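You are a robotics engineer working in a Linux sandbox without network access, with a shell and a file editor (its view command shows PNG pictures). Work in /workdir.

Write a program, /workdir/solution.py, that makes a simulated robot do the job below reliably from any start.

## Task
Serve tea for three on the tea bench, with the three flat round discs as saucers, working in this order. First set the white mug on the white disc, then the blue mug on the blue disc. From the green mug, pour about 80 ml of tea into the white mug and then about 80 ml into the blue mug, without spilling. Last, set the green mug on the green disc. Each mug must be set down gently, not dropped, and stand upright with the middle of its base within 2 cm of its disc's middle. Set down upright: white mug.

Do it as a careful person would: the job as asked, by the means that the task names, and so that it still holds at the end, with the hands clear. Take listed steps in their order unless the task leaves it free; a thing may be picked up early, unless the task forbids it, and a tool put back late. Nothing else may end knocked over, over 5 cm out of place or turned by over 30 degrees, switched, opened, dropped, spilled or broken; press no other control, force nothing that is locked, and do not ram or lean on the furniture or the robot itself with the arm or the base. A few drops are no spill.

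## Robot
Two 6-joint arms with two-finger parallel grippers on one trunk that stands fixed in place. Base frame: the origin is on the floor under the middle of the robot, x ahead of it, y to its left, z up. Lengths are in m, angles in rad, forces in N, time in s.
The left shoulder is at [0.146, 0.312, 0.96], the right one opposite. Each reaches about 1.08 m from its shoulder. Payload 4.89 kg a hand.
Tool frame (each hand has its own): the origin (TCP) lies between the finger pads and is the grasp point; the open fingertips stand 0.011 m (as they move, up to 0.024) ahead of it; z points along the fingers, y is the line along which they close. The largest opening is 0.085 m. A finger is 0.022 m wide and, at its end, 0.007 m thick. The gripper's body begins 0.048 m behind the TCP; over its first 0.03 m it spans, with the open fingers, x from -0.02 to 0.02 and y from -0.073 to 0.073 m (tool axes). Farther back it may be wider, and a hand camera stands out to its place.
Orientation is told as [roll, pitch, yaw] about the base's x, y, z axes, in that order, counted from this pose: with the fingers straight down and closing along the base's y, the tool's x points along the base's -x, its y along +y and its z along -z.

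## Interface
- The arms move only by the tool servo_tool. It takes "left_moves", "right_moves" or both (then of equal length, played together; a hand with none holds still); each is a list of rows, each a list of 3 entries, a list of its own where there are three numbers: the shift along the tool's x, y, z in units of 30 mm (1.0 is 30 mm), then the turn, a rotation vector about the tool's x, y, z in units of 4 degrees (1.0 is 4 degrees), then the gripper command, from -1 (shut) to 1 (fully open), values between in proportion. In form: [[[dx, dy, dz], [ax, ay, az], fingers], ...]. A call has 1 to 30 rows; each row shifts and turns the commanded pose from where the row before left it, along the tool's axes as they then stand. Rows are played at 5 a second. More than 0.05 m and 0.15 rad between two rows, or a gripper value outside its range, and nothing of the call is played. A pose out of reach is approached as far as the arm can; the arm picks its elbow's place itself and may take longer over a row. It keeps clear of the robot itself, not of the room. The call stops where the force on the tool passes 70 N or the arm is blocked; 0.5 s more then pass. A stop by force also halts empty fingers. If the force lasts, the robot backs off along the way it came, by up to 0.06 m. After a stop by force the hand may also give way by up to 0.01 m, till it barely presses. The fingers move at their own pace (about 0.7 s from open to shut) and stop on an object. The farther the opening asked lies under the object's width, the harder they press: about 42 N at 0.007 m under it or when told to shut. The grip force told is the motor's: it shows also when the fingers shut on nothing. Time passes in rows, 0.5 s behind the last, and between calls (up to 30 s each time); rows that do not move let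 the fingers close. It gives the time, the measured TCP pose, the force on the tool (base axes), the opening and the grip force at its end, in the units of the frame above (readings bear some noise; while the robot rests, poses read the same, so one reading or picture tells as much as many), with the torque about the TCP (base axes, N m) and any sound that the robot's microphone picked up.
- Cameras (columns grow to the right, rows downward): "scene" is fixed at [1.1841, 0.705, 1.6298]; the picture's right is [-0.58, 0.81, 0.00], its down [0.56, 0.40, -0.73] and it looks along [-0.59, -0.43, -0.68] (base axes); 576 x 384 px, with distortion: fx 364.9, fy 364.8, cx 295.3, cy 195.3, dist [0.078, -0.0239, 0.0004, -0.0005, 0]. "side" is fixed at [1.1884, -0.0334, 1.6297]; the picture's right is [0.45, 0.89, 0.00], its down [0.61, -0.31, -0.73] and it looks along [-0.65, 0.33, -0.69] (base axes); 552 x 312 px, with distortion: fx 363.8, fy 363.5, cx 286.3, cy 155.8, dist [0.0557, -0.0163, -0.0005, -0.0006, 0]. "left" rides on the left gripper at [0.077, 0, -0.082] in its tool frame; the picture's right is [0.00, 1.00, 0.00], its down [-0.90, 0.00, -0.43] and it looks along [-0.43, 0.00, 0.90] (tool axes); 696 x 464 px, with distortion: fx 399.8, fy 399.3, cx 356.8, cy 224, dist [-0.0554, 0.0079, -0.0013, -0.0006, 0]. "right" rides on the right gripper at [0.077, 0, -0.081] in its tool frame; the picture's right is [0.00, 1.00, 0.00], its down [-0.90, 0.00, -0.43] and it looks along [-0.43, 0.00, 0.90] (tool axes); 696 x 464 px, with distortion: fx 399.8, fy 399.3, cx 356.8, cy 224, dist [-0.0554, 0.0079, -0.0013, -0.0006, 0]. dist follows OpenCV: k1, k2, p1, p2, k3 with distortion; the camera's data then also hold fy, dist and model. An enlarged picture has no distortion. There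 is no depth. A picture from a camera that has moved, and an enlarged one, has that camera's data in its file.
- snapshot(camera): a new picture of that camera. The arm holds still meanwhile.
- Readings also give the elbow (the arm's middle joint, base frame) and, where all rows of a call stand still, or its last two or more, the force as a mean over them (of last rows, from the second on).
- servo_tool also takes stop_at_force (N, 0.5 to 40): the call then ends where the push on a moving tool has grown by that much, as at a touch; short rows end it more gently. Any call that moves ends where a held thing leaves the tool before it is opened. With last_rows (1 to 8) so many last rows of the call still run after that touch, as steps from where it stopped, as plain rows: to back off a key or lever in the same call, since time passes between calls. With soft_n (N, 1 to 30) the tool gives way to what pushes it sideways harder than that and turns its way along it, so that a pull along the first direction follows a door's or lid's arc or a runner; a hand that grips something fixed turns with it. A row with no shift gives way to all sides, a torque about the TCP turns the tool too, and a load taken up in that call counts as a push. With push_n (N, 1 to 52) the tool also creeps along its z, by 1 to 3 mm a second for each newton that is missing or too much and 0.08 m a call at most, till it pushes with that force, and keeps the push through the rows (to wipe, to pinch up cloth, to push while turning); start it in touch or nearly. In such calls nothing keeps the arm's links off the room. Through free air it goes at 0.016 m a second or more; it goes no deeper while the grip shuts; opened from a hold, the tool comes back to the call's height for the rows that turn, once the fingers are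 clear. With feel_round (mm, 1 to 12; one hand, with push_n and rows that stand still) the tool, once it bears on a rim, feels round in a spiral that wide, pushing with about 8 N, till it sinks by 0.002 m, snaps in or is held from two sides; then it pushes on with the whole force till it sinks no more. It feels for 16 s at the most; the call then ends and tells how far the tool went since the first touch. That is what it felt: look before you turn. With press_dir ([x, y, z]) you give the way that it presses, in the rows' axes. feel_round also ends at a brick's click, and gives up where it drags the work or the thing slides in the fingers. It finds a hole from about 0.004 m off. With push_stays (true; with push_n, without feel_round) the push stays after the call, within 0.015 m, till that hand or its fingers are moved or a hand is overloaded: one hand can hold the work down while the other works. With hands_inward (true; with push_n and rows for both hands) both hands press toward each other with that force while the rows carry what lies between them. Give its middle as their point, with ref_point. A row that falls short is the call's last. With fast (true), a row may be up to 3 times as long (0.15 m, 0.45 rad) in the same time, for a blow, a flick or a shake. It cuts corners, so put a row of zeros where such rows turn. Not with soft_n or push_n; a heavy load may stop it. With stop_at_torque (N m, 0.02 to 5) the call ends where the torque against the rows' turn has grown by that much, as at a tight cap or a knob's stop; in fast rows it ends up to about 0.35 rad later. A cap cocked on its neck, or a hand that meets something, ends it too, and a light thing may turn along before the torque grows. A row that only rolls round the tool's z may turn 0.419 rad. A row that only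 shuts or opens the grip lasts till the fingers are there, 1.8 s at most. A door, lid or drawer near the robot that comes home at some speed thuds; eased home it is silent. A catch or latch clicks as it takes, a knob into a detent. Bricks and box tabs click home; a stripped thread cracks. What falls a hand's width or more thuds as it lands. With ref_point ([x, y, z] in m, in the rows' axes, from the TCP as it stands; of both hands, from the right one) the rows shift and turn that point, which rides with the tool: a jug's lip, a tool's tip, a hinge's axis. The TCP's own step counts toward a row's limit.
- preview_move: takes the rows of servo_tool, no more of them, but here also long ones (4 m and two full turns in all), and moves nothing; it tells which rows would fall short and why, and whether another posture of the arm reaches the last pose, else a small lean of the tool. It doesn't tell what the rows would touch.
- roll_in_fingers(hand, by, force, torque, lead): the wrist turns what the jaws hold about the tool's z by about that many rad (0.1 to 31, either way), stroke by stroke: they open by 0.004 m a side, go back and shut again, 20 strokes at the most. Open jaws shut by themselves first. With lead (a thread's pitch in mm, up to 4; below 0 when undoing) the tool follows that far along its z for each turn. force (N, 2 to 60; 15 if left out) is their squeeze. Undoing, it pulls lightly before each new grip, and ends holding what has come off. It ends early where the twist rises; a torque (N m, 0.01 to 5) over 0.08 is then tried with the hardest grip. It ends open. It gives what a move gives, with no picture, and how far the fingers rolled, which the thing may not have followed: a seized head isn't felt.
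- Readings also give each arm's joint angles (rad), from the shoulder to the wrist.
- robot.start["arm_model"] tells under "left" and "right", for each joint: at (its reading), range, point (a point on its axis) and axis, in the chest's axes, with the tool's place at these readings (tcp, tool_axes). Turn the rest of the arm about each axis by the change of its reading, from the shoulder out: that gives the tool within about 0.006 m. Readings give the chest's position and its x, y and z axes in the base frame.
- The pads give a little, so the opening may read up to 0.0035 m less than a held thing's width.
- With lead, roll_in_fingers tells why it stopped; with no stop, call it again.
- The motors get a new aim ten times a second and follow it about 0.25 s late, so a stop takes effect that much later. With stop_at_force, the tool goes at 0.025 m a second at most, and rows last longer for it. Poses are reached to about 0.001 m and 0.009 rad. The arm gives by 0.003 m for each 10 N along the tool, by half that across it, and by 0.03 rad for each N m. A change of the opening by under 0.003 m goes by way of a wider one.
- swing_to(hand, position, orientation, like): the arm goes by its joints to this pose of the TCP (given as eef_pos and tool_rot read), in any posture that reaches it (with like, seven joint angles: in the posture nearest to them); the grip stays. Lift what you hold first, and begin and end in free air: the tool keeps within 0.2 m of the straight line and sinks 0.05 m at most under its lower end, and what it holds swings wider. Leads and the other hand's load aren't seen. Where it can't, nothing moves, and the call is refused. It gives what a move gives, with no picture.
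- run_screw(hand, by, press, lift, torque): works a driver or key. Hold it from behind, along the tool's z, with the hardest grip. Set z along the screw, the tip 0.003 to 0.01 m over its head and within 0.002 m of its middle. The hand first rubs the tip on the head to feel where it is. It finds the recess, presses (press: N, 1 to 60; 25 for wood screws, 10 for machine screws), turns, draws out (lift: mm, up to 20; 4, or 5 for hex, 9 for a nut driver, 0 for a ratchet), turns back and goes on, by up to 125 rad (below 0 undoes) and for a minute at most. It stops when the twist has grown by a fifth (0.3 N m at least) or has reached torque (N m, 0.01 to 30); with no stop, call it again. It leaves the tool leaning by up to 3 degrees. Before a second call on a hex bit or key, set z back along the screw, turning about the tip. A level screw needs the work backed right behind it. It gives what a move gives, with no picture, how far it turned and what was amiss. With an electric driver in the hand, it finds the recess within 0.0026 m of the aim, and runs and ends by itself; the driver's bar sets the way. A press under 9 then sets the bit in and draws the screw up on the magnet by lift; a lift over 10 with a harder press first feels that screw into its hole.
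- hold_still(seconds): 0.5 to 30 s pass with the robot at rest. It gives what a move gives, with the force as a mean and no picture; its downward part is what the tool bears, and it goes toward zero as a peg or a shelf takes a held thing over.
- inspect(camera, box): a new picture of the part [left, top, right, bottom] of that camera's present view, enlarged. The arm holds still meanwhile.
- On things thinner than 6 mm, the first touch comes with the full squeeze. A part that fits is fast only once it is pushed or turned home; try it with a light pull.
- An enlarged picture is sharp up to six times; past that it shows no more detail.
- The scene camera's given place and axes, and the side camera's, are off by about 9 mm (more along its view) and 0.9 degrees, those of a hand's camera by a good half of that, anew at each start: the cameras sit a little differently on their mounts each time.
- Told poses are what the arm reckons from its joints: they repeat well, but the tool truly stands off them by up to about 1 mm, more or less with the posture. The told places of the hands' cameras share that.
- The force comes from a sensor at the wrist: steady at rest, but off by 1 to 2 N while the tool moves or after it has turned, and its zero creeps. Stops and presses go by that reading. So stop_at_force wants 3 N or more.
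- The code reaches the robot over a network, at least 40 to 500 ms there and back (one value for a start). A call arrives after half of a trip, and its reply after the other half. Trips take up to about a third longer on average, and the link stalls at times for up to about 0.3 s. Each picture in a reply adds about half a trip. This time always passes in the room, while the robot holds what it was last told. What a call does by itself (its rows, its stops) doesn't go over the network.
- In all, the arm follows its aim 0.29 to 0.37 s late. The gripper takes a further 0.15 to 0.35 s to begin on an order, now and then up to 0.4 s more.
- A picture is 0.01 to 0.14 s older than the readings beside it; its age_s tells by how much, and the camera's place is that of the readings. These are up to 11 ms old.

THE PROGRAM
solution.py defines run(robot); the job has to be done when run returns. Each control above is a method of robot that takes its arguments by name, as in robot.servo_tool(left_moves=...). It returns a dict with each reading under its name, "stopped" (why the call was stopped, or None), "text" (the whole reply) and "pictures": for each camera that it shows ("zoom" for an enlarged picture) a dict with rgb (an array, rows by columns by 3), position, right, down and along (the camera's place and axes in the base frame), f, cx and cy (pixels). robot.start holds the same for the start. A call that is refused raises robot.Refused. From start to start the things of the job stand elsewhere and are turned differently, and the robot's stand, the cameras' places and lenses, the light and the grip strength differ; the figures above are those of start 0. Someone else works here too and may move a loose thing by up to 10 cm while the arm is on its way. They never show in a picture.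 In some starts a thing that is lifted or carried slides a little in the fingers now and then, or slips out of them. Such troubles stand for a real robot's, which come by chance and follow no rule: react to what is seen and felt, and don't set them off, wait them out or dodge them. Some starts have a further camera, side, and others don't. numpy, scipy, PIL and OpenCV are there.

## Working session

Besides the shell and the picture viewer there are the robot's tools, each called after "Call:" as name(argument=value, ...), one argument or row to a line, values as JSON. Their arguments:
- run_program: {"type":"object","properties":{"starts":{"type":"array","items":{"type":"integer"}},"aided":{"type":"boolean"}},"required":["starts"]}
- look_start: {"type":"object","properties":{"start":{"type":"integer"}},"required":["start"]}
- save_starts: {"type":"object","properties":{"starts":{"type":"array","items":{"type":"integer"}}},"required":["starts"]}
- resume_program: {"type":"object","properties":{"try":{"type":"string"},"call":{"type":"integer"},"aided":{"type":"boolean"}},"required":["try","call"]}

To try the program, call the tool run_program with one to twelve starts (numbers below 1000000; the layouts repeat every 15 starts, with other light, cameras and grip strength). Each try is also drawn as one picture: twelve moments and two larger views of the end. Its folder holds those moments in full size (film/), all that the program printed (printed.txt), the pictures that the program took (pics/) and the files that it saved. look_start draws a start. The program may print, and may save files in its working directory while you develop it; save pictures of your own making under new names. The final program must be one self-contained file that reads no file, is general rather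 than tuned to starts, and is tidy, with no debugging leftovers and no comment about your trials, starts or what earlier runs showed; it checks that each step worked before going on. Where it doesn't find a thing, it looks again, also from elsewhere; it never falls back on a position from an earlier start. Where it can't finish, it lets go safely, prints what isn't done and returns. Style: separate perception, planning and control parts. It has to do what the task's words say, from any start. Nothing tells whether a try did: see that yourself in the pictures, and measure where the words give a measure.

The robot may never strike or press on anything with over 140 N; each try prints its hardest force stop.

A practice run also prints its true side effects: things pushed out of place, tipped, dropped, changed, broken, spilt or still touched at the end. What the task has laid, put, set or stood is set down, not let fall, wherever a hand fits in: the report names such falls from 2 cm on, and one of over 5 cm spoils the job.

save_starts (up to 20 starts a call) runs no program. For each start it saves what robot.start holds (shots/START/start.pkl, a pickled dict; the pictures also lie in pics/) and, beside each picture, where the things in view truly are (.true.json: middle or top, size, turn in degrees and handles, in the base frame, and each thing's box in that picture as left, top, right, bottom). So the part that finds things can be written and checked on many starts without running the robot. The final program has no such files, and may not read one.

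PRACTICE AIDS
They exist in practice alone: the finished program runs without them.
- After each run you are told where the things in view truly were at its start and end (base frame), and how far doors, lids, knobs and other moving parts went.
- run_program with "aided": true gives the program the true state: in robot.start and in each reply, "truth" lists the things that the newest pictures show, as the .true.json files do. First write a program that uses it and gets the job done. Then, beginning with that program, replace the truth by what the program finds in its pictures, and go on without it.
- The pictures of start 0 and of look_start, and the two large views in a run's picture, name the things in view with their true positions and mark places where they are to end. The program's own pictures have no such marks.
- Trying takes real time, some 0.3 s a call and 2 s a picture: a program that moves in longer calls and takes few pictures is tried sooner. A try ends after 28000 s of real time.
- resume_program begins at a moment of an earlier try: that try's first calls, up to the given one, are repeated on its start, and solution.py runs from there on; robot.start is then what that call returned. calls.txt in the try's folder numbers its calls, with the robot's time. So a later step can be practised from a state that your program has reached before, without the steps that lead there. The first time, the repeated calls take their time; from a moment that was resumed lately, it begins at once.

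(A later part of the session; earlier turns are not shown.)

```bash
cd /workdir; mkdir -p dev; cat > dev/mont.py <<'E'
import pickle, sys, numpy as np, cv2
from PIL import Image
def mont(ims, cols, w=None):
    if w:
        ims=[cv2.resize(i,(w,int(i.shape[0]*w/i.shape[1])),interpolation=cv2.INTER_AREA) for i in ims]
    H=max(i.shape[0] for i in ims); W=max(i.shape[1] for i in ims)
    rows=(len(ims)+cols-1)//cols
    out=np.zeros((rows*H,cols*W,3),np.uint8)
    for k,i in enumerate(ims):
        out[k//cols*H:k//cols*H+i.shape[0],k%cols*W:k%cols*W+i.shape[1]]=i
    return out
if __name__=='__main__':
    cam=sys.argv[1]; ss=[int(a) for a in sys.argv[3:]]
    ims=[]
    for s in ss:
        d=pickle.load(open(f'shots/{s}/start.pkl','rb'))
        i=d['pictures'][cam]['rgb'].copy()
        cv2.putText(i,str(s),(5,25),0,0.8,(255,0,0),2)
        ims.append(i)
    Image.fromarray(mont(ims,3)).save(sys.argv[2])
E
python3 dev/mont.py scene dev/m1.png 0 1 2 3 4 5 6 7 8; python3 dev/mont.py scene dev/m2.png 9 10 11 12 13 14 15 16 17
python3 -c "
import pickle
for s in range(20):
    d=pickle.load(open(f'shots/{s}/start.pkl','rb'))
    for c in ['scene','side','left']:
        p=d['pictures'][c]; print(s,c,p['rgb'].shape,p['position'],p['along'],p['f'],end=' | ')
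    print()
"
```

```text
0 scene (384, 576, 3) [1.1841 0.705  1.6298] [-0.5915 -0.426  -0.6845] 364.9 | 0 side (312, 552, 3) [ 1.1884 -0.0334  1.6297] [-0.6501  0.3274 -0.6857] 363.8 | 0 left (464, 696, 3) [0.2934 0.4941 1.2693] [ 0.4301 -0.0011 -0.9027] 399.8 | 
1 scene (384, 576, 3) [ 0.9913 -0.1566  1.7541] [-0.4255  0.4184 -0.8024] 425.5 | 1 side (312, 552, 3) [1.1201 0.9163 1.5201] [-0.4731 -0.6011 -0.6441] 303.5 | 1 left (464, 696, 3) [0.3814 0.4179 1.3079] [ 0.4283 -0.0026 -0.9036] 399.8 | 
2 scene (384, 576, 3) [ 0.8928 -0.5311  1.9038] [-0.2413  0.5749 -0.7818] 513.1 | 2 side (312, 552, 3) [1.0288 0.8169 2.1972] [-0.2908 -0.466  -0.8356] 324.0 | 2 left (464, 696, 3) [0.4766 0.4285 1.2337] [ 4.311e-01 -8.000e-04 -9.023e-01] 399.8 | 
3 scene (384, 576, 3) [ 1.1426 -0.6468  1.8187] [-0.4954  0.4671 -0.7324] 480.0 | 3 side (312, 552, 3) [1.1501 0.5638 1.9413] [-0.398  -0.4351 -0.8076] 286.5 | 3 left (464, 696, 3) [0.5232 0.374  1.2552] [ 4.300e-01  9.000e-04 -9.029e-01] 399.8 | 
4 scene (384, 576, 3) [ 0.8022 -0.5125  1.5866] [-0.1293  0.728  -0.6733] 412.6 | 4 side (312, 552, 3) [1.1489 1.3544 1.6555] [-0.3434 -0.767  -0.542 ] 397.7 | 4 left (464, 696, 3) [0.4465 0.4577 1.2545] [ 4.325e-01 -6.000e-04 -9.016e-01] 399.8 | 
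5 scene (384, 576, 3) [1.2091 0.5798 1.6662] [-0.5577 -0.336  -0.759 ] 307.3 | 5 side (312, 552, 3) [ 0.8562 -0.416   1.6667] [-0.2663  0.6373 -0.7231] 340.7 | 5 left (464, 696, 3) [0.4566 0.4098 1.3094] [ 4.311e-01 -8.000e-04 -9.023e-01] 399.8 | 
6 scene (384, 576, 3) [0.875  0.8719 1.6032] [-0.1766 -0.7019 -0.69  ] 351.2 | 6 side (312, 552, 3) [ 0.8468 -0.3408  1.7615] [-0.1311  0.4849 -0.8647] 317.7 | 6 left (464, 696, 3) [0.4155 0.2688 1.2755] [ 4.302e-01 -2.000e-04 -9.028e-01] 399.8 | 
7 scene (384, 576, 3) [ 0.9449 -0.2373  1.7141] [-0.3596  0.5412 -0.7601] 411.0 | 7 side (312, 552, 3) [0.5968 1.121  1.55  ] [ 0.0401 -0.772  -0.6344] 310.1 | 7 left (464, 696, 3) [0.2774 0.4884 1.2702] [ 4.326e-01  8.000e-04 -9.016e-01] 399.8 | 
8 scene (384, 576, 3) [ 0.9256 -0.3139  1.5808] [-0.3529  0.6674 -0.6558] 391.2 | 8 side (312, 552, 3) [1.1481 0.7412 1.6487] [-0.5206 -0.4058 -0.7512] 311.1 | 8 left (464, 696, 3) [0.4138 0.5698 1.3033] [ 4.295e-01  9.000e-04 -9.031e-01] 399.8 | 
9 scene (384, 576, 3) [1.0314 0.7333 1.8551] [-0.2874 -0.5223 -0.8029] 277.7 | 9 side (312, 552, 3) [ 0.9368 -0.5403  1.9323] [-0.367   0.4534 -0.8122] 399.2 | 9 left (464, 696, 3) [0.4242 0.4303 1.2313] [ 4.304e-01  4.000e-04 -9.026e-01] 399.8 | 
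10 scene (384, 576, 3) [1.1148 0.7712 1.6179] [-0.434  -0.6152 -0.6581] 336.3 | 10 side (312, 552, 3) [ 0.9228 -0.8465  1.6194] [-0.3855  0.7462 -0.5428] 424.4 | 10 left (464, 696, 3) [0.5081 0.403  1.2632] [ 0.4305 -0.0014 -0.9026] 399.8 | 
11 scene (384, 576, 3) [0.7633 0.9392 1.7093] [-0.1217 -0.6315 -0.7658] 314.5 | 11 side (312, 552, 3) [ 0.867  -0.7126  1.7109] [-0.3604  0.681  -0.6374] 424.4 | 11 left (464, 696, 3) [0.3609 0.3495 1.3   ] [ 4.309e-01  3.000e-04 -9.024e-01] 399.8 | 
12 scene (384, 576, 3) [ 1.0638 -0.8068  1.6938] [-0.4753  0.6436 -0.5998] 462.9 | 12 side (312, 552, 3) [1.1087 1.1858 1.897 ] [-0.3222 -0.6787 -0.66  ] 310.0 | 12 left (464, 696, 3) [0.4441 0.3137 1.221 ] [ 0.4306  0.001  -0.9025] 399.8 | 
13 scene (384, 576, 3) [ 0.4056 -0.7136  1.7473] [ 0.2594  0.7269 -0.6358] 513.1 | 13 side (312, 552, 3) [1.0026 0.9538 1.7461] [-0.3057 -0.6182 -0.7241] 243.3 | 13 left (464, 696, 3) [0.4291 0.4491 1.238 ] [ 4.320e-01  2.000e-04 -9.018e-01] 399.8 | 
14 scene (384, 576, 3) [1.1966 0.5201 1.7535] [-0.5367 -0.2978 -0.7895] 346.2 | 14 side (312, 552, 3) [ 0.9509 -0.2799  1.7598] [-0.3507  0.4492 -0.8217] 334.5 | 14 left (464, 696, 3) [0.4536 0.3799 1.2981] [ 4.314e-01 -6.000e-04 -9.021e-01] 399.8 | 
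15 scene (384, 576, 3) [ 1.0348 -0.1965  1.5598] [-0.5116  0.5453 -0.664 ] 455.3 | 15 side (312, 552, 3) [0.7635 1.0613 1.4231] [-0.1671 -0.8264 -0.5378] 312.6 | 15 left (464, 696, 3) [0.3272 0.4589 1.2513] [ 4.321e-01  4.000e-04 -9.019e-01] 399.8 | 
16 scene (384, 576, 3) [0.8334 0.9348 1.6424] [-0.1641 -0.6273 -0.7613] 336.3 | 16 side (312, 552, 3) [ 0.8662 -0.6096  1.8824] [-0.1684  0.657  -0.7349] 424.4 | 16 left (464, 696, 3) [0.4683 0.4871 1.2376] [ 0.4328 -0.0011 -0.9015] 399.8 | 
17 scene (384, 576, 3) [ 1.0773 -0.5216  1.85  ] [-0.492   0.4344 -0.7545] 448.4 | 17 side (312, 552, 3) [0.8071 0.7644 1.8491] [-0.168  -0.5435 -0.8224] 232.4 | 17 left (464, 696, 3) [0.4389 0.4484 1.2471] [ 4.303e-01 -3.000e-04 -9.027e-01] 399.8 | 
18 scene (384, 576, 3) [ 1.1336 -0.2328  1.7342] [-0.4659  0.3227 -0.8239] 318.0 | 18 side (312, 552, 3) [0.2685 0.8342 1.568 ] [ 0.4179 -0.661  -0.6233] 281.6 | 18 left (464, 696, 3) [0.4055 0.2864 1.3034] [ 4.279e-01 -5.000e-04 -9.038e-01] 399.8 | 
19 scene (384, 576, 3) [1.204  0.889  1.6034] [-0.4757 -0.5561 -0.6815] 304.2 | 19 side (312, 552, 3) [ 1.1165 -0.4084  1.6038] [-0.4448  0.6112 -0.6547] 368.2 | 19 left (464, 696, 3) [0.3853 0.4558 1.2397] [ 4.295e-01 -9.000e-04 -9.031e-01] 399.8 | 
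```

View /workdir/dev/m1.png

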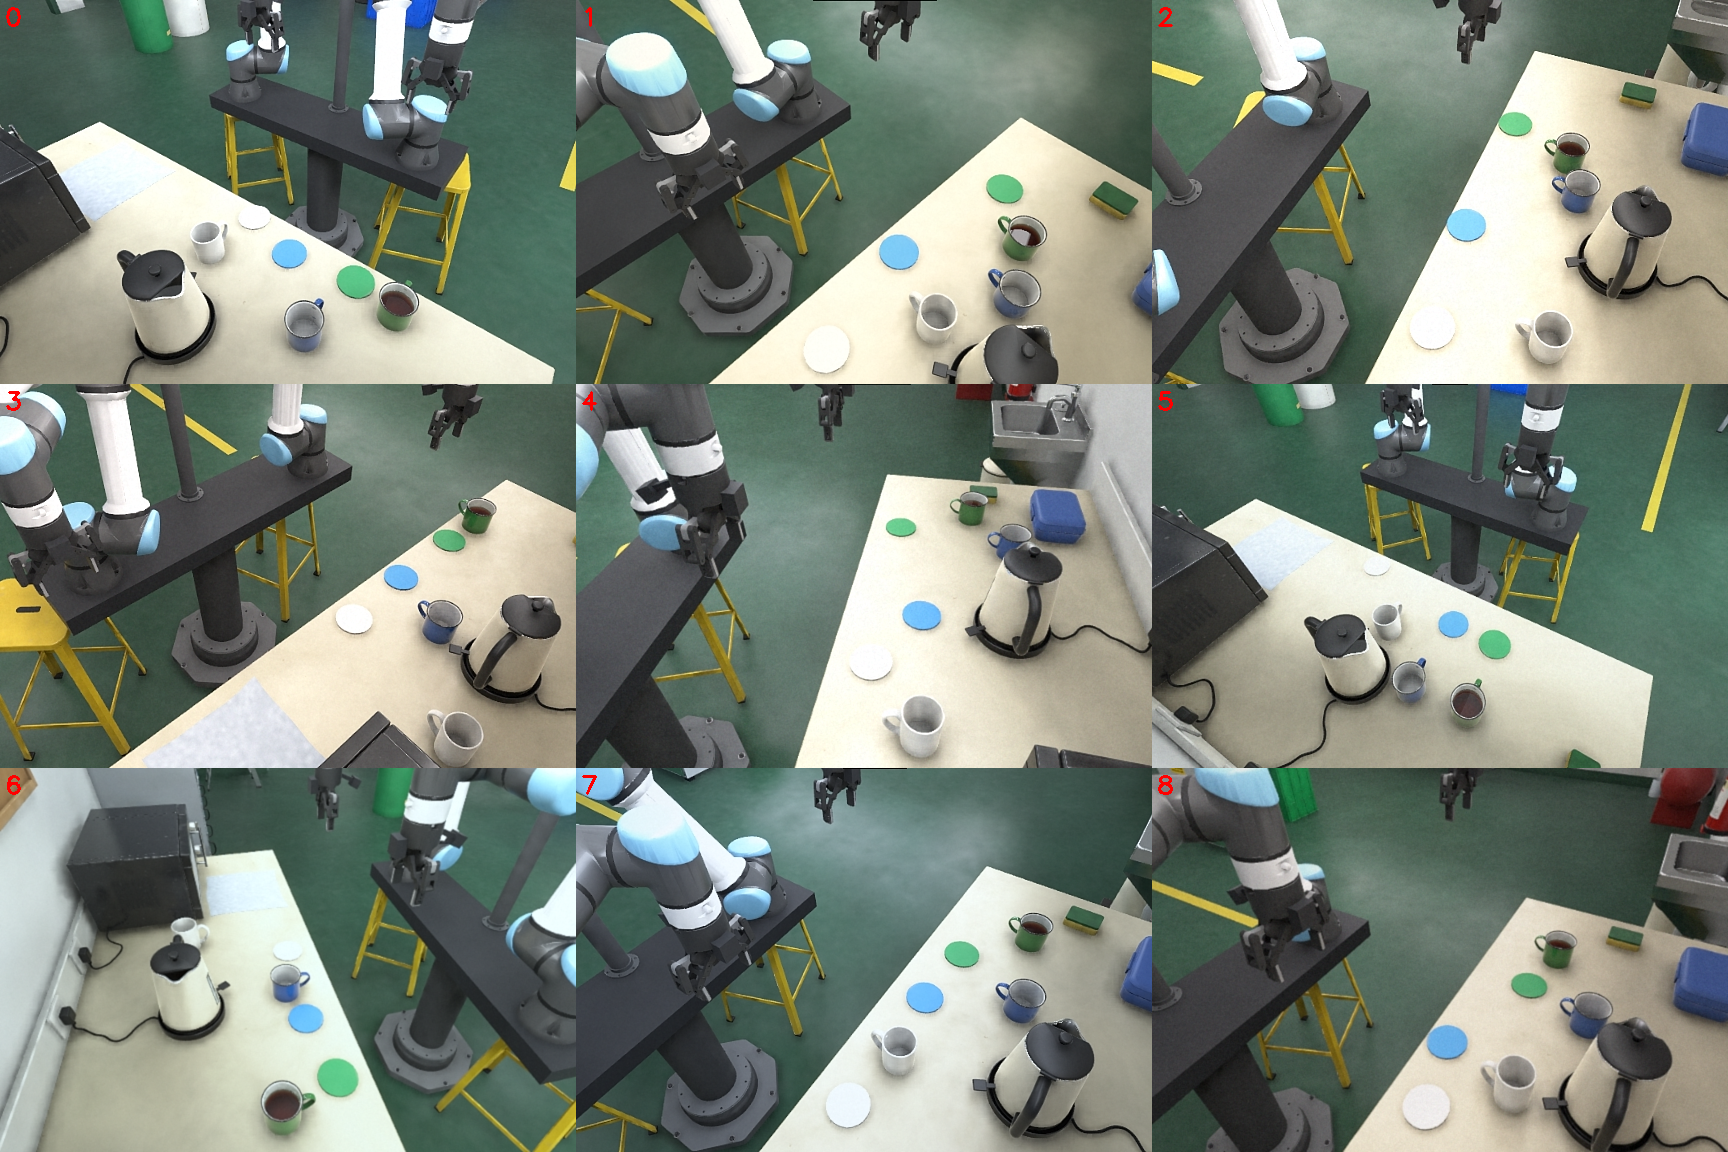

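View /workdir/dev/m2.png

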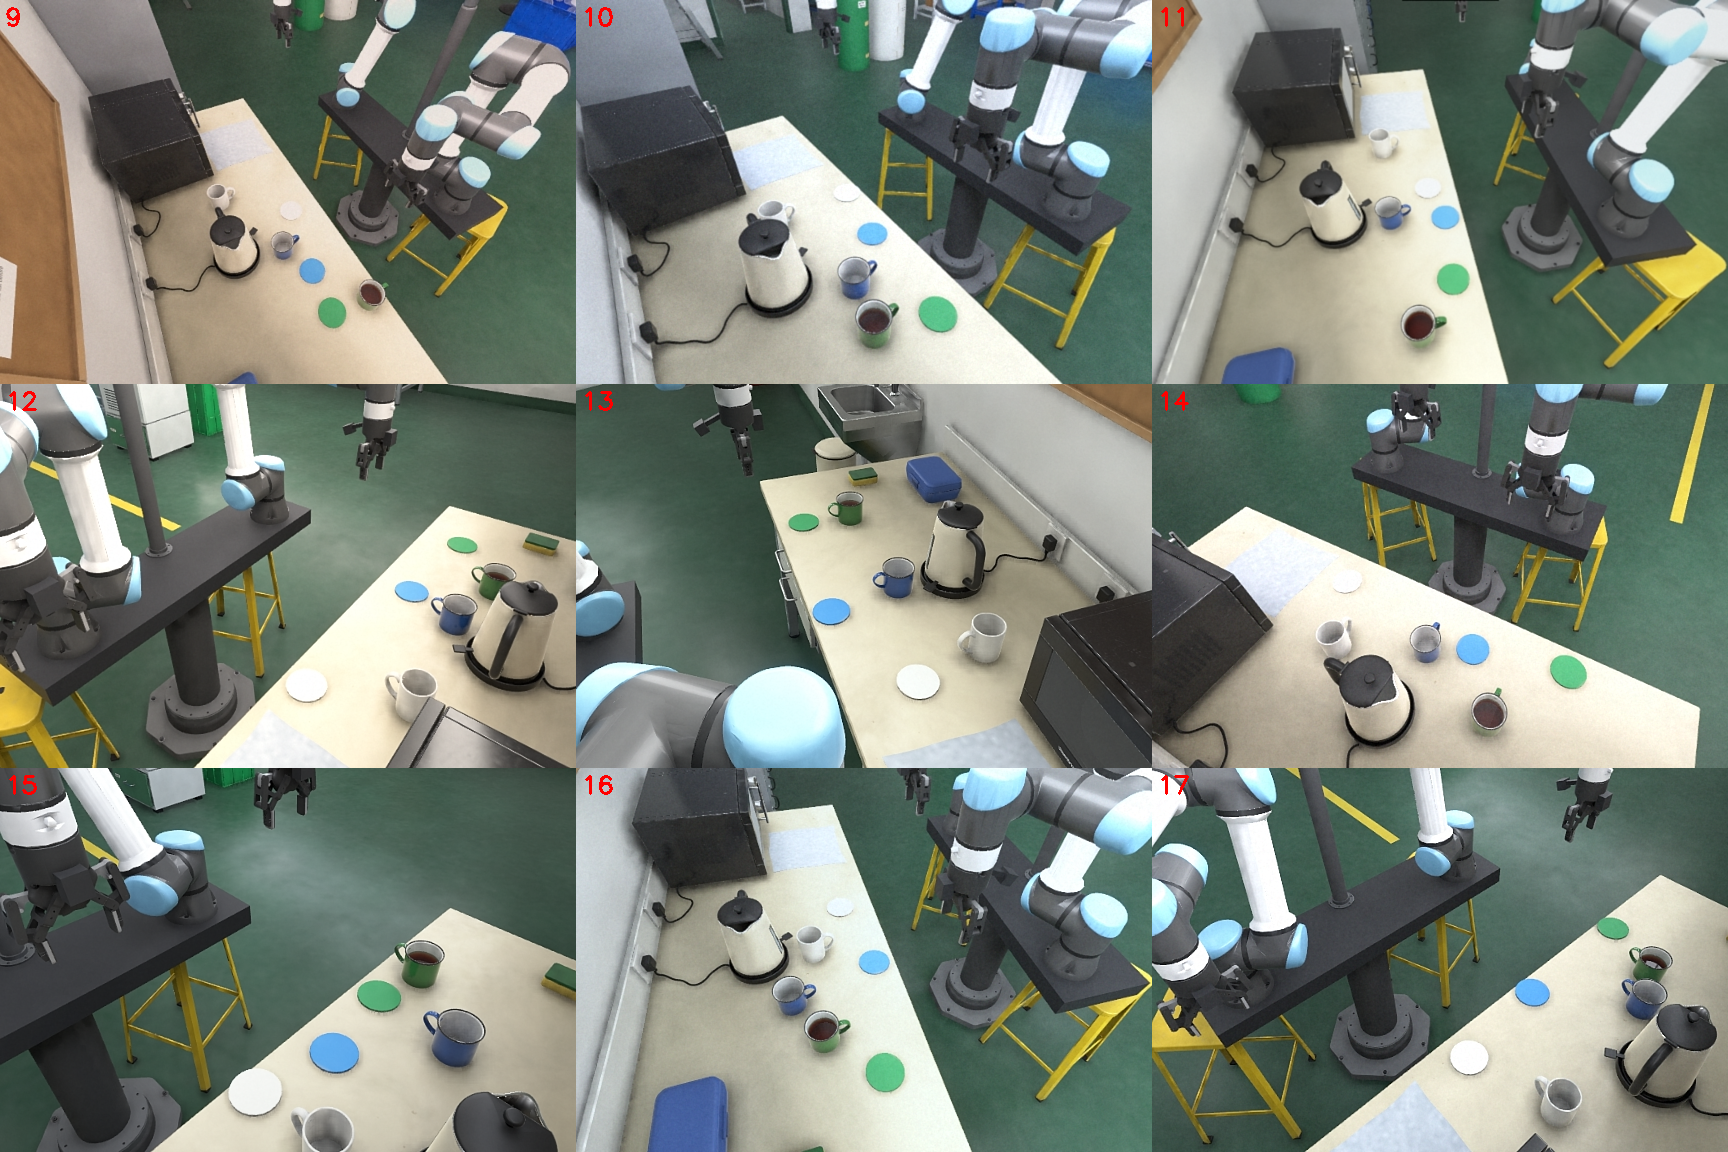

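```bash
cd /workdir; cat > dev/base.py <<'E'
import numpy as np, cv2, pickle, time
from scipy.spatial.transform import Rotation as Rot
R0=np.diag([-1.,1.,-1.])
def rot(axis,a):
    return Rot.from_rotvec(np.asarray(axis,float)*a).as_matrix()
X,Y,Z=np.eye(3)
def pose(r,h):
    return np.array(r[h+'_eef_pos'],float), Rot.from_euler('xyz',r[h+'_tool_rot']).as_matrix()@R0
def rpy(R): return Rot.from_matrix(R@R0.T).as_euler('xyz')
def toolR(heading,lean,top=True):
    R=rot(Z,heading)@rot(Y,-lean)@R0
    return R@rot(Z,np.pi) if top else R
class Kin:
    def __init__(s,start,h):
        m=start['arm_model'][h]; s.idx=[0,1,3,4,5,6]
        c=np.array(start['chest position']); A=np.array(start['chest axes']).T
        s.at=np.array(m['at'])[s.idx]; s.rng=np.array(m['range'])[s.idx]
        s.pt=np.array(m['point'])[s.idx]@A.T+c; s.ax=np.array(m['axis'])[s.idx]@A.T
        s.ax/=np.linalg.norm(s.ax,axis=1)[:,None]
        s.tcp=A@np.array(m['tcp'])+c; s.R=A@np.array(m['tool_axes']).T
    def fk(s,q):
        R=np.eye(3); t=np.zeros(3); P=[];A=[]
        for i in range(6):
            P.append(R@s.pt[i]+t); A.append(R@s.ax[i])
            Ri=rot(s.ax[i],q[i]-s.at[i]); t=t+R@(s.pt[i]-Ri@s.pt[i]); R=R@Ri
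        return R@s.tcp+t,R@s.R,np.array(P),np.array(A)
    def ik(s,p,R,q):
        q=np.array(q,float)
        for _ in range(100):
            pp,RR,P,A=s.fk(q)
            e=np.r_[p-pp,0.3*Rot.from_matrix(R@RR.T).as_rotvec()]
            if np.linalg.norm(e)<1e-4: return q,True
            J=np.r_[np.cross(A,pp-P).T,0.3*A.T]
            d=J.T@np.linalg.solve(J@J.T+1e-4*np.eye(6),e)
            q+=d*min(1,0.3/np.abs(d).max())
        return q,False
class Bot:
    def __init__(s,robot):
        s.r=robot; s.last=robot.start; s.grip={'left':1.,'right':1.}
    def pose(s,h): return pose(s.last,h)
    def rows(s,h,way,step=0.04,ang=0.12):
        p,R=s.pose(h); out=[]
        for p1,R1 in way:
            p1=np.array(p1,float)
            w=Rot.from_matrix(R.T@R1).as_rotvec()
            n=max(1,int(np.ceil(max(np.linalg.norm(p1-p)/step,np.linalg.norm(w)/ang))))
            d=(p1-p)/n
            for k in range(n):
                out.append([(R.T@d/0.03).tolist(),(np.degrees(w/n)/4).tolist(),s.grip[h]])
                R=R@Rot.from_rotvec(w/n).as_matrix()
            p=p1
        return out
    def play(s,h,rows,**kw):
        for i in range(0,len(rows),30):
            s.last=s.r.servo_tool(**{h+'_moves':rows[i:i+30]},**kw)
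            if s.last['stopped']:
                print('STOP',s.last['stopped']); break
        return s.last
    def go(s,h,way,step=0.04,ang=0.12,**kw):
        s.play(h,s.rows(h,way,step,ang),**kw)
        p,R=s.pose(h)
        print(h,'t',s.last['clock'],'err',np.round(p-way[-1][0],4),np.round(np.degrees(Rot.from_matrix(R@way[-1][1].T).as_rotvec()),2),'q',s.last[h+'_joint angles'],'F',s.last[h+'_ft_force'],s.last[h+'_ft_torque'],'gap',s.last[h+'_finger_gap'],s.last[h+'_finger_force'])
        return s.last
    def fingers(s,h,g,n=1):
        s.grip[h]=g
        s.play(h,[[[0,0,0],[0,0,0],g]]*n)
        print(h,'gap',s.last[h+'_finger_gap'],s.last[h+'_finger_force'],'F',s.last[h+'_ft_force'],s.last[h+'_ft_torque'])
E
cat > dev/e1.py <<'E'
def run(robot):
    b=Bot(robot)
    print(robot.start.get('truth'))
    d=np.radians
    r=robot.servo_tool(left_moves=[[[0,0,0],[0,0,0],1]])
    print(r['text'], list(r.keys()), list(r['pictures']))
    b.last=r
    p,R=b.pose('left')
    b.go('left',[([0.55,0.62,1.15],R@rot(Z,-1.2)),([0.6,0.62,1.15],R@rot(Z,-2.4))])
    print(b.last['text'])
    robot.snapshot(camera='left')
    b.go('left',[([0.6,0.624,1.05],toolR(0,d(25)))])
    robot.snapshot(camera='left')
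    b.go('left',[([0.6,0.624,0.95],toolR(0,d(40)))])
    r=robot.snapshot(camera='left')
    print(r['text'], list(r.keys()))
    r=robot.inspect(camera='left',box=[230,50,480,300])
    print(r['text'], {k:(v if k!='rgb' else v.shape) for k,v in r['pictures']['zoom'].items()})
    robot.snapshot(camera='scene')
    robot.snapshot(camera='side')
    robot.inspect(camera='scene',box=[350,260,446,350])
    robot.inspect(camera='side',box=[370,140,462,270])
E
cat dev/base.py dev/e1.py > solution.py
python3 - <<'E'
import sys; sys.path.insert(0,'dev')
from base import *
st=pickle.load(open('shots/0/start.pkl','rb'))
k=Kin(st,'left'); q=k.at
p,R=pose(st,'left')
for P,RR in [([0.55,0.62,1.15],R@rot(Z,-1.2)),([0.6,0.62,1.15],R@rot(Z,-2.4)),([0.6,0.624,1.05],toolR(0,0.43)),([0.6,0.624,0.95],toolR(0,0.7))]:
    q,ok=k.ik(np.array(P),RR,q); print(q.round(2),ok)
E
```

```text
[-0.64  0.05  1.5   1.55  1.57  0.55] True
[-0.59  0.16  1.38  1.54  1.57  1.81] True
[-0.72  0.02  1.94  2.29  1.29  2.47] True
[-0.8   0.16  2.26  2.95  1.09  2.47] True
```

Call:
run_program(
  starts=[0],
  aided=true,
)

```text
start 0: the program ran to its end; ended at 11 s after 12 calls; force stops 0; side effects: none; picture: runs/002_start0/film.png
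truly, at the start (base frame, m): mug middle [0.796, 0.127, 0.847], turned 180.0 degrees; wear disc middle [0.636, 0.135, 0.803], turned 18.0 degrees; enamel mug middle [0.839, 0.477, 0.84], turned 180.0 degrees; wear disc middle [0.685, 0.307, 0.803], turned 11.0 degrees; enamel mug middle [0.671, 0.624, 0.84], turned 180.0 degrees; wear disc middle [0.656, 0.504, 0.803], turned 163.0 degrees
truly, at the end (base frame, m): mug middle [0.796, 0.127, 0.847], turned 180.0 degrees; wear disc middle [0.636, 0.135, 0.803], turned 18.0 degrees; enamel mug middle [0.839, 0.477, 0.84], turned 180.0 degrees; wear disc middle [0.685, 0.307, 0.803], turned 11.0 degrees; enamel mug middle [0.671, 0.624, 0.84], turned 180.0 degrees; wear disc middle [0.656, 0.504, 0.803], turned 163.0 degrees; spoons drawer middle [0.818, 0.6, 0.66], slid to 0.0 (shut 0.0, open 0.429); sponge middle [0.95, 0.83, 0.816]
truly, parts that move: spoons drawer slides from 0 (shut) to 429 (open) mm: 0 at the start, 0 to 0 on the way, 0 at the end
t_mean force: [0.02, -0.02, 0.13]
right_ft_torque: [0.0, 0.0, 0.01]
right_finger_gap: 0.0852
right_finger_force: 0.1
right_joint angles: [0.651, 0.075, 0.0, 1.279, 1.354, 1.571, 0.651]
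right_elbow: [0.0809, -0.395, 1.3841]
left joints allow a turn about the tool's z of: [2.269, -3.665]
chest position: [-0.0002, -0.0001, 0.9599]
chest axes: [[1.0, 0.0, 0.0], [0.0, 1.0, 0.0], [0.0, 0.0, 1.0]] ['stopped', 'text', 'clock', 'left_eef_pos', 'left_tool_rot', 'left_ft_force', 'left_mean force', 'left_ft_torque', 'left_finger_gap', 'left_finger_force', 'left_joint angles', 'left_elbow', 'right_eef_pos', 'right_tool_rot', 'right_ft_force', 'right_mean force', 'right_ft_torque', 'right_finger_gap', 'right_finger_force', 'right_joint angles', 'right_elbow', "left joints allow a turn about the tool's z of", 'chest position', 'chest axes', 'truth', 'pictures'] []
left t 6.4 err [ 0.0005 -0.0002 -0.0002] [ 0.2  -0.03  0.11] q [-0.588, 0.161, 0.0, 1.381, 1.545, 1.573, 1.813] F [0.1, -1.9, 4.0] [0.31, -0.11, 0.19] gap 0.0852 0.0
clock: 6.4
left_eef_pos: [0.6005, 0.6198, 1.1498]
left_tool_rot: [-0.003, -0.002, 2.4]
left_ft_force: [0.1, -1.9, 4.0]
left_ft_torque: [0.31, -0.11, 0.19]
left_finger_gap: 0.0852
left_finger_force: 0.0
left_joint angles: [-0.588, 0.161, 0.0, 1.381, 1.545, 1.573, 1.813]
left_elbow: [0.1209, 0.4521, 1.3799]
right_eef_pos: [0.3884, -0.0015, 1.2252]
right_tool_rot: [0.0, 0.002, 0.0]
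right_ft_force: [-0.1, -0.3, 0.5]
right_ft_torque: [0.04, 0.0, 0.02]
right_finger_gap: 0.0852
right_finger_force: 0.0
right_joint angles: [0.651, 0.075, 0.0, 1.279, 1.354, 1.571, 0.651]
right_elbow: [0.0809, -0.395, 1.3841]
left joints allow a turn about the tool's z of: [4.712, -1.222]
chest position: [-0.0002, -0.0001, 0.9599]
chest axes: [[1.0, 0.0, 0.0], [0.0, 1.0, 0.0], [0.0, 0.0, 1.0]]
left t 9.1 err [-0.0007 -0.0008  0.0002] [-0.26 -0.21 -0.16] q [-0.721, 0.014, 0.0, 1.948, 2.297, 1.283, 2.47] F [0.3, -1.7, 3.6] [0.27, 0.1, 0.31] gap 0.0852 0.1
left t 10.5 err [-0.0003  0.0003  0.0004] [ 0.    0.29 -0.09] q [-0.801, 0.161, 0.0, 2.253, 2.937, 1.093, 2.47] F [0.2, -2.2, 3.5] [0.33, 0.15, 0.39] gap 0.0852 0.0
taken ['stopped', 'text', 'taken', 'truth', 'pictures']
1.81 times; it has an f, cx and cy of its own {'position': array([0.6061, 0.6246, 1.0612]), 'right': array([-0.0015, -1.    ,  0.0023]), 'down': array([-9.695e-01,  9.000e-04, -2.450e-01]), 'along': array([ 0.245 , -0.0025, -0.9695]), 'f': 725.3, 'cx': 351.0, 'cy': 320.4, 'age_s': 0.099, 'rgb': (460, 696, 3)}
```

```bash
cd /workdir; ls -R runs/002_start0; cat runs/002_start0/calls.txt | cut -c1-200; head -c 2500 runs/002_start0/printed.txt; cat > dev/mp.py <<'E'
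import sys,glob; sys.path.insert(0,'/workdir/dev')
from mont import *
import os
out=sys.argv[1]; cols=int(sys.argv[2]); fs=sys.argv[3:]
ims=[]
for f in fs:
    i=np.array(Image.open(f).convert('RGB')); cv2.putText(i,os.path.basename(f)[:-4],(5,20),0,0.6,(255,0,0),2); ims.append(i)
W=max(i.shape[1] for i in ims)
Image.fromarray(mont(ims,cols,w=min(W,1900//cols))).save(out)
E
python3 dev/mp.py dev/m.png 3 runs/002_start0/pics/00[1-9]*.png
```

```text
runs/002_start0:
calls.txt
film
film.png
pics
printed.txt
solution.py

runs/002_start0/film:
00_0s.png
01_0s.png
02_6s.png
03_6s.png
04_6s.png
05_6s.png
06_11s.png
07_11s.png
08_11s.png
09_11s.png
10_11s.png
11_11s.png

runs/002_start0/pics:
000_left.json
000_left.png
000_right.json
000_right.png
000_scene.json
000_scene.png
000_side.json
000_side.png
004_left.json
004_left.png
006_left.json
006_left.png
008_left.json
008_left.png
009_zoom.json
009_zoom.png
010_scene.json
010_scene.png
011_side.json
011_side.png
012_zoom.json
012_zoom.png
013_zoom.json
013_zoom.png
1 1.5 s servo_tool
2 6.4 s servo_tool
3 6.5 s snapshot
4 9.1 s servo_tool
5 9.2 s snapshot
6 10.5 s servo_tool
7 10.6 s snapshot
8 10.8 s inspect
9 10.9 s snapshot
10 11.0 s snapshot
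11 11.1 s inspect
12 11.3 s inspect
[{'name': 'mug', 'centre': [0.796, 0.127, 0.847], 'size': [0.116, 0.078, 0.095], 'yaw': 180.0, 'tilt': 0, 'foot_top_z': [0.8, 0.895], 'handles': [[0.743, 0.127, 0.855]]}, {'name': 'wear disc', 'centre': [0.636, 0.135, 0.803], 'size': [0.1, 0.098, 0.006], 'yaw': 18.0, 'tilt': 0, 'foot_top_z': [0.8, 0.806]}, {'name': 'enamel mug', 'centre': [0.839, 0.477, 0.84], 'size': [0.118, 0.086, 0.08], 'yaw': 180.0, 'tilt': 0, 'foot_top_z': [0.8, 0.88], 'handles': [[0.782, 0.477, 0.851]]}, {'name': 'wear disc', 'centre': [0.685, 0.307, 0.803], 'size': [0.1, 0.098, 0.006], 'yaw': 11.0, 'tilt': 0, 'foot_top_z': [0.8, 0.806]}, {'name': 'enamel mug', 'centre': [0.671, 0.624, 0.84], 'size': [0.118, 0.086, 0.08], 'yaw': 180.0, 'tilt': 0, 'foot_top_z': [0.8, 0.88], 'handles': [[0.614, 0.624, 0.851]]}, {'name': 'wear disc', 'centre': [0.656, 0.504, 0.803], 'size': [0.1, 0.098, 0.006], 'yaw': 163.0, 'tilt': 0, 'foot_top_z': [0.8, 0.806]}]
clock: 1.5
left_eef_pos: [0.3708, 0.4948, 1.1885]
left_tool_rot: [0.0, 0.0, -0.002]
left_ft_force: [-0.1, 0.0, -0.1]
left_mean force: [0.08, 0.04, -0.06]
left_ft_torque: [0.0, -0.02, 0.01]
left_finger_gap: 0.0852
left_finger_force: 0.1
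left_joint angles: [-0.668, -0.468, 0.0, 1.803, 1.337, 1.571, -0.67]
left_elbow: [-0.0861, 0.2958, 1.3388]
right_eef_pos: [0.3884, -0.0014, 1.2251]
right_tool_rot: [0.0, 0.002, 0.0]
right_ft_force: [0.0, 0.0, 0.1]
right_mean force: [0.02, -0.02, 0.13]
right_ft_torque: [0.0, 0.0, 0.01]
right_finger_gap: 0.0852
right_finger_force: 0.1
right_joint angles: [0.651, 0.075, 0.0, 1.279, 1.354, 1.571, 0.651]
right_elbow: [0.0809, -0.395, 1.3841]
left joints allow a turn about the tool's z of: [2.269, -3.665]
chest position: [-0.0002, -0.0001, 0.9599]
chest axes: [[1.0, 0.0, 0.0], [0.0, 1.0, 0.0], [0.0, 0.0, 1.0]] ['stopped', 'text', 'clock', 'left_eef_pos', 'left_tool_rot', 'left_ft_force', 'left_mean force', 'left_ft_torque', 'left_finger_gap', 'left_finger_force', 'left_joint angles', 'left_elbow', 'right_eef_pos', 'right_tool_rot', 'right_ft_force', 'right_mean force', 'right_ft_torque', 'right_finger_gap', 'right_finger_force', 'right_joint angles', 'right_elbow', "left joints allow a turn about the tool's z of", 'chest position', 'chest axes', 'truth', 'pictures'] []
left t 6.4 err [ 0.0005 -0.0002 -0.0002] [ 0.2  -0.03  0.11] q [-0.588, 0.161, 0.0, 1.381, 1.545, 1.573, 1.813] F [0.1, -1.9, 4.0] [0.31, -0.11, 0.19] gap 0.0852 0.0
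clock: 6.4
left_eef_pos: [0.6005, 0.6198, 1.1498]
left_tool_rot: [-0.003, -0.002, 2.4]
```

View /workdir/dev/m.png

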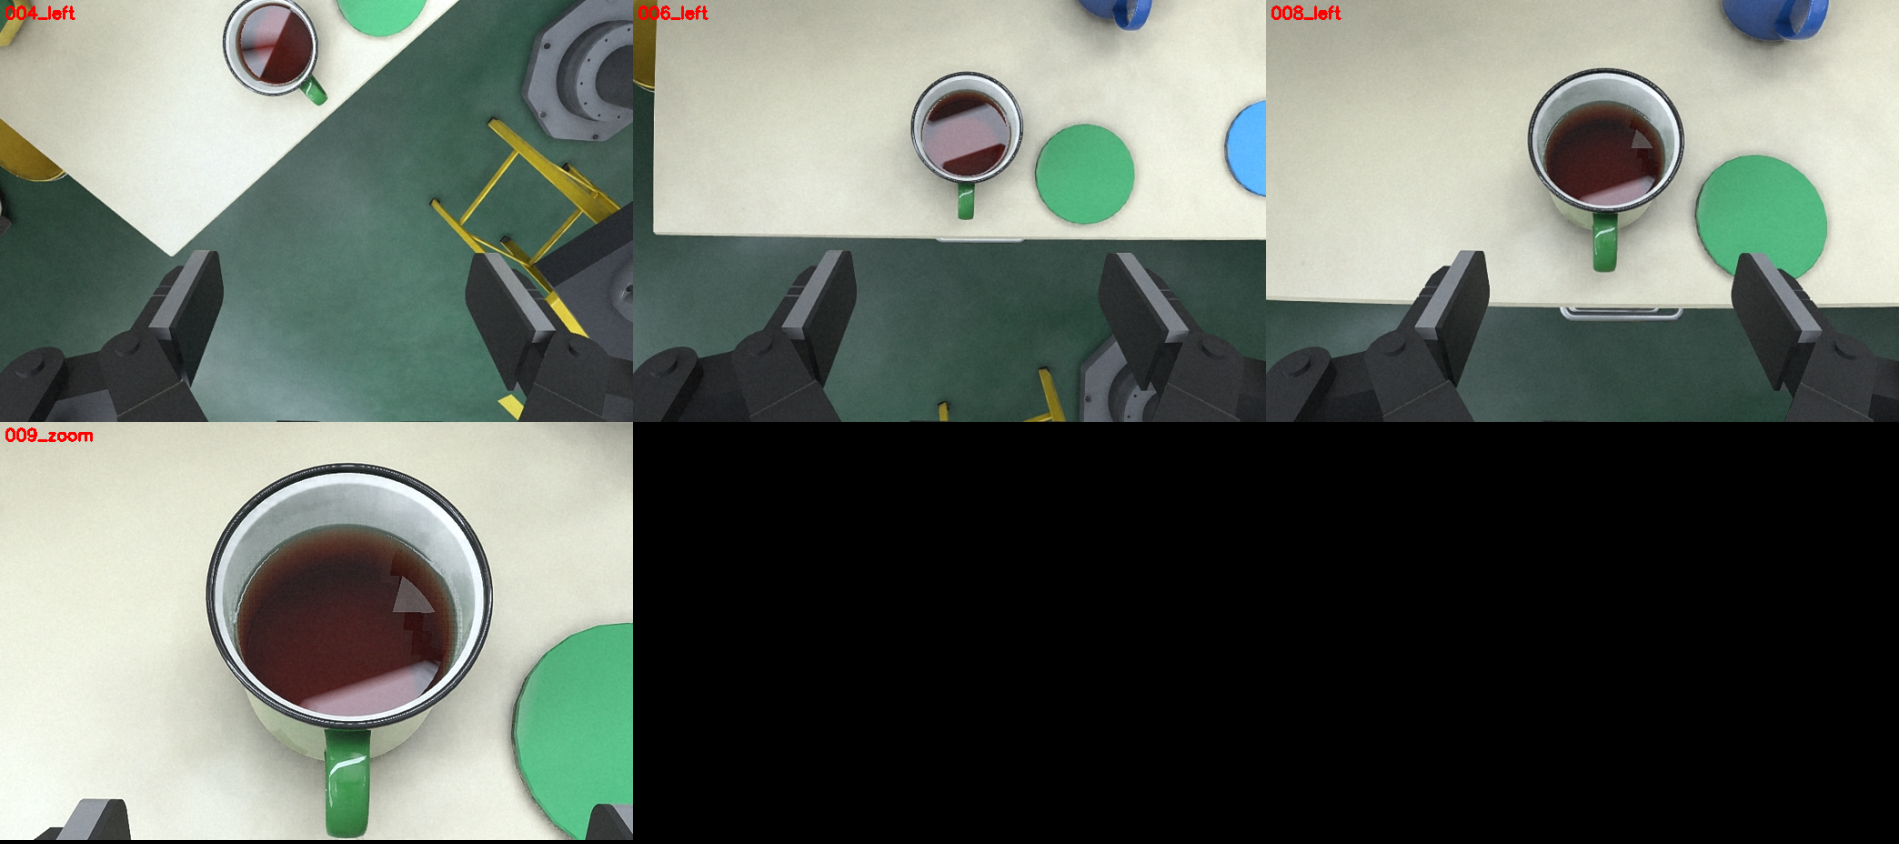

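```bash
cd /workdir; python3 dev/mp.py dev/m.png 2 runs/002_start0/pics/01[0-9]*.png; cat runs/002_start0/pics/012_zoom.json
```

```text
{"position": [1.1841, 0.705, 1.6298], "right": [-0.5844, 0.8115, 0.0], "down": [0.5555, 0.4, -0.729], "along": [-0.5915, -0.426, -0.6845], "f": 1579.6, "cx": -150.6, "cy": -276.2, "age_s": 0.1}
```

View /workdir/dev/m.png

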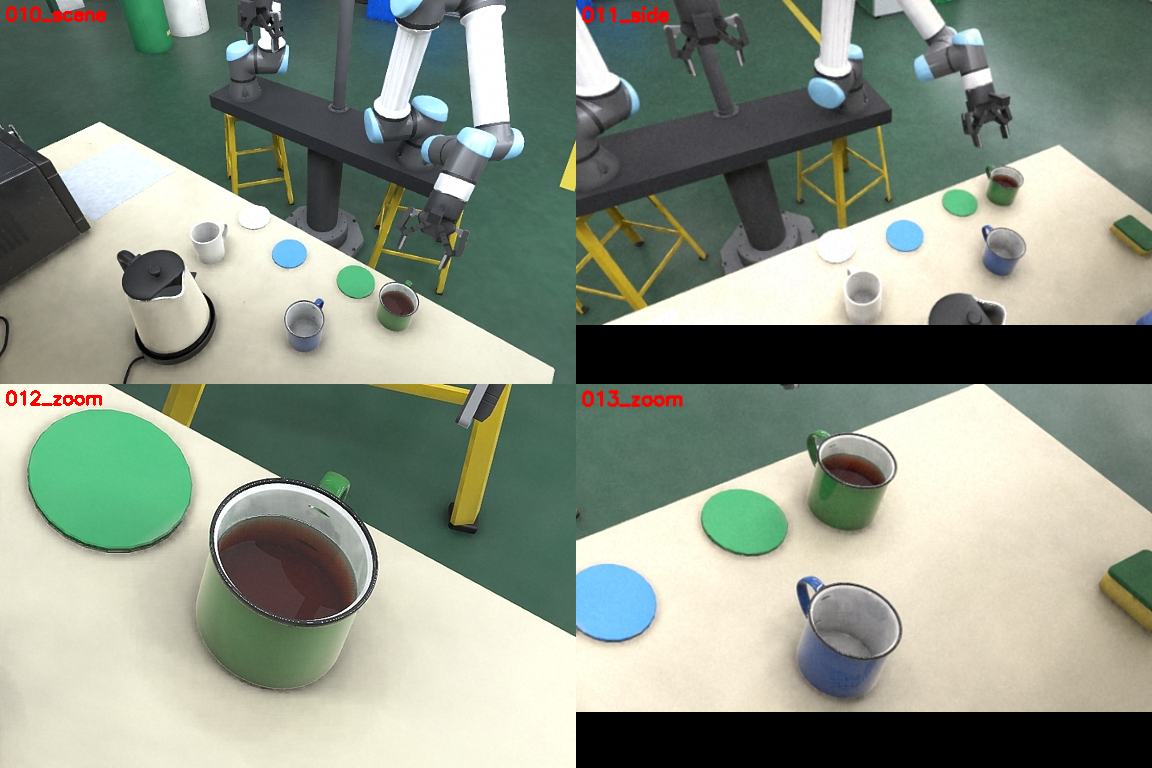

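```bash
cd /workdir; cat >> dev/base.py <<'E'
CAM=np.array([0.077,0,-0.082])
def at_cam(c,R): return (np.array(c)-R@CAM,R)
def proj(pic,P):
    P=np.atleast_2d(P)-pic['position']
    x=P@pic['right']/(P@pic['along']); y=P@pic['down']/(P@pic['along'])
    if 'dist' in pic:
        k1,k2,p1,p2,k3=pic['dist']; r2=x*x+y*y; g=1+k1*r2+k2*r2*r2+k3*r2**3
        x,y=x*g+2*p1*x*y+p2*(r2+2*x*x),y*g+p1*(r2+2*y*y)+2*p2*x*y
    return np.c_[pic['f']*x+pic['cx'],pic.get('fy',pic['f'])*y+pic['cy']]
def handcam(b,h):
    pic=b.r.start['pictures'][h]; p0,Ra=pose(b.r.start,h); p,R=b.pose(h); D=R@Ra.T
    o=dict(pic); o['position']=p+D@(pic['position']-p0)
    for k in('right','down','along'): o[k]=D@pic[k]
    return o
def zoom(b,cam,P,r):
    pic=handcam(b,cam) if cam in('left','right') else b.r.start['pictures'][cam]
    u=proj(pic,np.array(P))[0]; s=pic['f']*r/((np.array(P)-pic['position'])@pic['along'])
    H,W=pic['rgb'].shape[:2]
    box=[int(max(0,u[0]-s)),int(max(0,u[1]-s)),int(min(W,u[0]+s)),int(min(H,u[1]+s))]
    try: return b.r.inspect(camera=cam,box=box)
    except b.r.Refused as e: print('refused',e,box)
E
cat > dev/e2.py <<'E'
def run(robot):
    b=Bot(robot); d=np.radians
    G=[0.671,0.624,0.84]; W=[0.796,0.127,0.847]; B=[0.839,0.477,0.84]
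    b.go('left',[at_cam([0.66,0.85,1.1],toolR(d(-90),d(30),False)),at_cam([0.66,0.85,0.88],toolR(d(-90),d(55),False))])
    zoom(b,'left',G,0.055)
    robot.snapshot(camera='scene')
    b.go('left',[at_cam([0.66,0.85,1.1],toolR(d(-90),d(30),False)),at_cam([0.687,0.624,1.15],toolR(d(-60),d(-20),False))])
    zoom(b,'left',G,0.07)
    b.go('left',[at_cam([0.855,0.477,1.15],toolR(d(30),d(25),True))])
    zoom(b,'left',B,0.07)
    b.go('left',[at_cam([0.75,0.477,1.08],toolR(d(-10),d(40),True)) if 0 else at_cam([0.76,0.42,1.08],toolR(d(30),d(45),True))])
    zoom(b,'left',B,0.07)
    b.go('left',[at_cam([0.5,0.5,1.2],toolR(d(50),d(25),True))])
    b.go('right',[at_cam([0.7,-0.1,1.1],toolR(d(80),d(30),False)),at_cam([0.76,-0.1,0.895],toolR(d(80),d(55),False))])
    zoom(b,'right',W,0.065)
    robot.snapshot(camera='scene')
    b.go('right',[at_cam([0.7,-0.1,1.15],toolR(d(80),d(30),False)),at_cam([0.815,0.127,1.2],toolR(d(-10),d(25),True))])
    zoom(b,'right',W,0.075)
    b.go('right',[at_cam([0.72,0.127,1.1],toolR(d(0),d(45),True))])
    zoom(b,'right',W,0.075)
    robot.snapshot(camera='right')
    robot.snapshot(camera='scene')
E
cat dev/base.py dev/e2.py > solution.py
cat > dev/dry.py <<'E'
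# kinematic dry run of solution.py
import sys,pickle,numpy as np,copy; sys.path.insert(0,'/workdir'); sys.path.insert(0,'/workdir/dev')
from base import *
class Fake:
    class Refused(Exception): pass
    def __init__(s,n):
        s.start=pickle.load(open(f'/workdir/shots/{n}/start.pkl','rb')); s.cur={k:v for k,v in s.start.items()}
        s.k={h:Kin(s.start,h) for h in('left','right')}; s.q={h:s.k[h].at for h in s.k}
    def servo_tool(s,**kw):
        s.cur=dict(s.cur)
        for h in s.k:
            p,R=pose(s.cur,h)
            for dd,a,g in kw.get(h+'_moves',[]):
                p=p+R@np.array(dd)*0.03; R=R@Rot.from_rotvec(np.radians(a)*4).as_matrix()
                q,ok=s.k[h].ik(p,R,s.q[h]); s.q[h]=q
                if not ok or (q<s.k[h].rng[:,0]).any() or (q>s.k[h].rng[:,1]).any(): print('  BAD',h,p.round(3),q.round(2),ok)
            s.cur[h+'_eef_pos']=p; s.cur[h+'_tool_rot']=rpy(R); s.cur[h+'_joint angles']=np.insert(s.q[h],2,0).round(2)
        return s.cur
    def snapshot(s,**k): return s.start
    def inspect(s,**k): return s.start
    def hold_still(s,**k): return s.cur
import solution; solution.run(Fake(int(sys.argv[1])))
E
python3 dev/dry.py 0 | cut -c1-150
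```

```text
left t 0.0 err [-0. -0. -0.] [ 0.  0. -0.] q [-0.88  0.92  0.    0.94  1.02  1.02 -2.7 ] F [0.0, 0.0, 0.0] [0.0, 0.0, 0.0] gap 0.0852 0.0
left t 0.0 err [ 0. -0.  0.] [ 0.  0. -0.] q [-0.33  0.48  0.    1.23  1.64  1.91 -1.36] F [0.0, 0.0, 0.0] [0.0, 0.0, 0.0] gap 0.0852 0.0
left t 0.0 err [ 0. -0. -0.] [0. 0. 0.] q [-0.18  0.48  0.    1.39  2.28  1.71 -2.83] F [0.0, 0.0, 0.0] [0.0, 0.0, 0.0] gap 0.0852 0.0
left t 0.0 err [0. 0. 0.] [0. 0. 0.] q [-0.09  0.46  0.    1.88  3.07  1.87 -2.83] F [0.0, 0.0, 0.0] [0.0, 0.0, 0.0] gap 0.0852 0.0
left t 0.0 err [ 0.  0. -0.] [ 0.  0. -0.] q [-0.32 -0.36  0.    2.14  2.16  1.79 -2.63] F [0.0, 0.0, 0.0] [0.0, 0.0, 0.0] gap 0.0852 0.0
right t 0.0 err [ 0. -0.  0.] [-0. -0.  0.] q [ 0.14  0.82  0.    1.41  2.65  0.68 -1.05] F [0.0, 0.0, 0.0] [0.0, 0.0, 0.0] gap 0.0852 0.0
right t 0.0 err [ 0. -0.  0.] [0. 0. 0.] q [ 0.59  0.99  0.    0.36  1.67  1.87 -2.43] F [0.0, 0.0, 0.0] [0.0, 0.0, 0.0] gap 0.0852 0.0
right t 0.0 err [-0.  0.  0.] [-0.  0. -0.] q [ 0.66  0.76  0.    1.26  2.69  2.02 -2.64] F [0.0, 0.0, 0.0] [0.0, 0.0, 0.0] gap 0.0852 0.0
```

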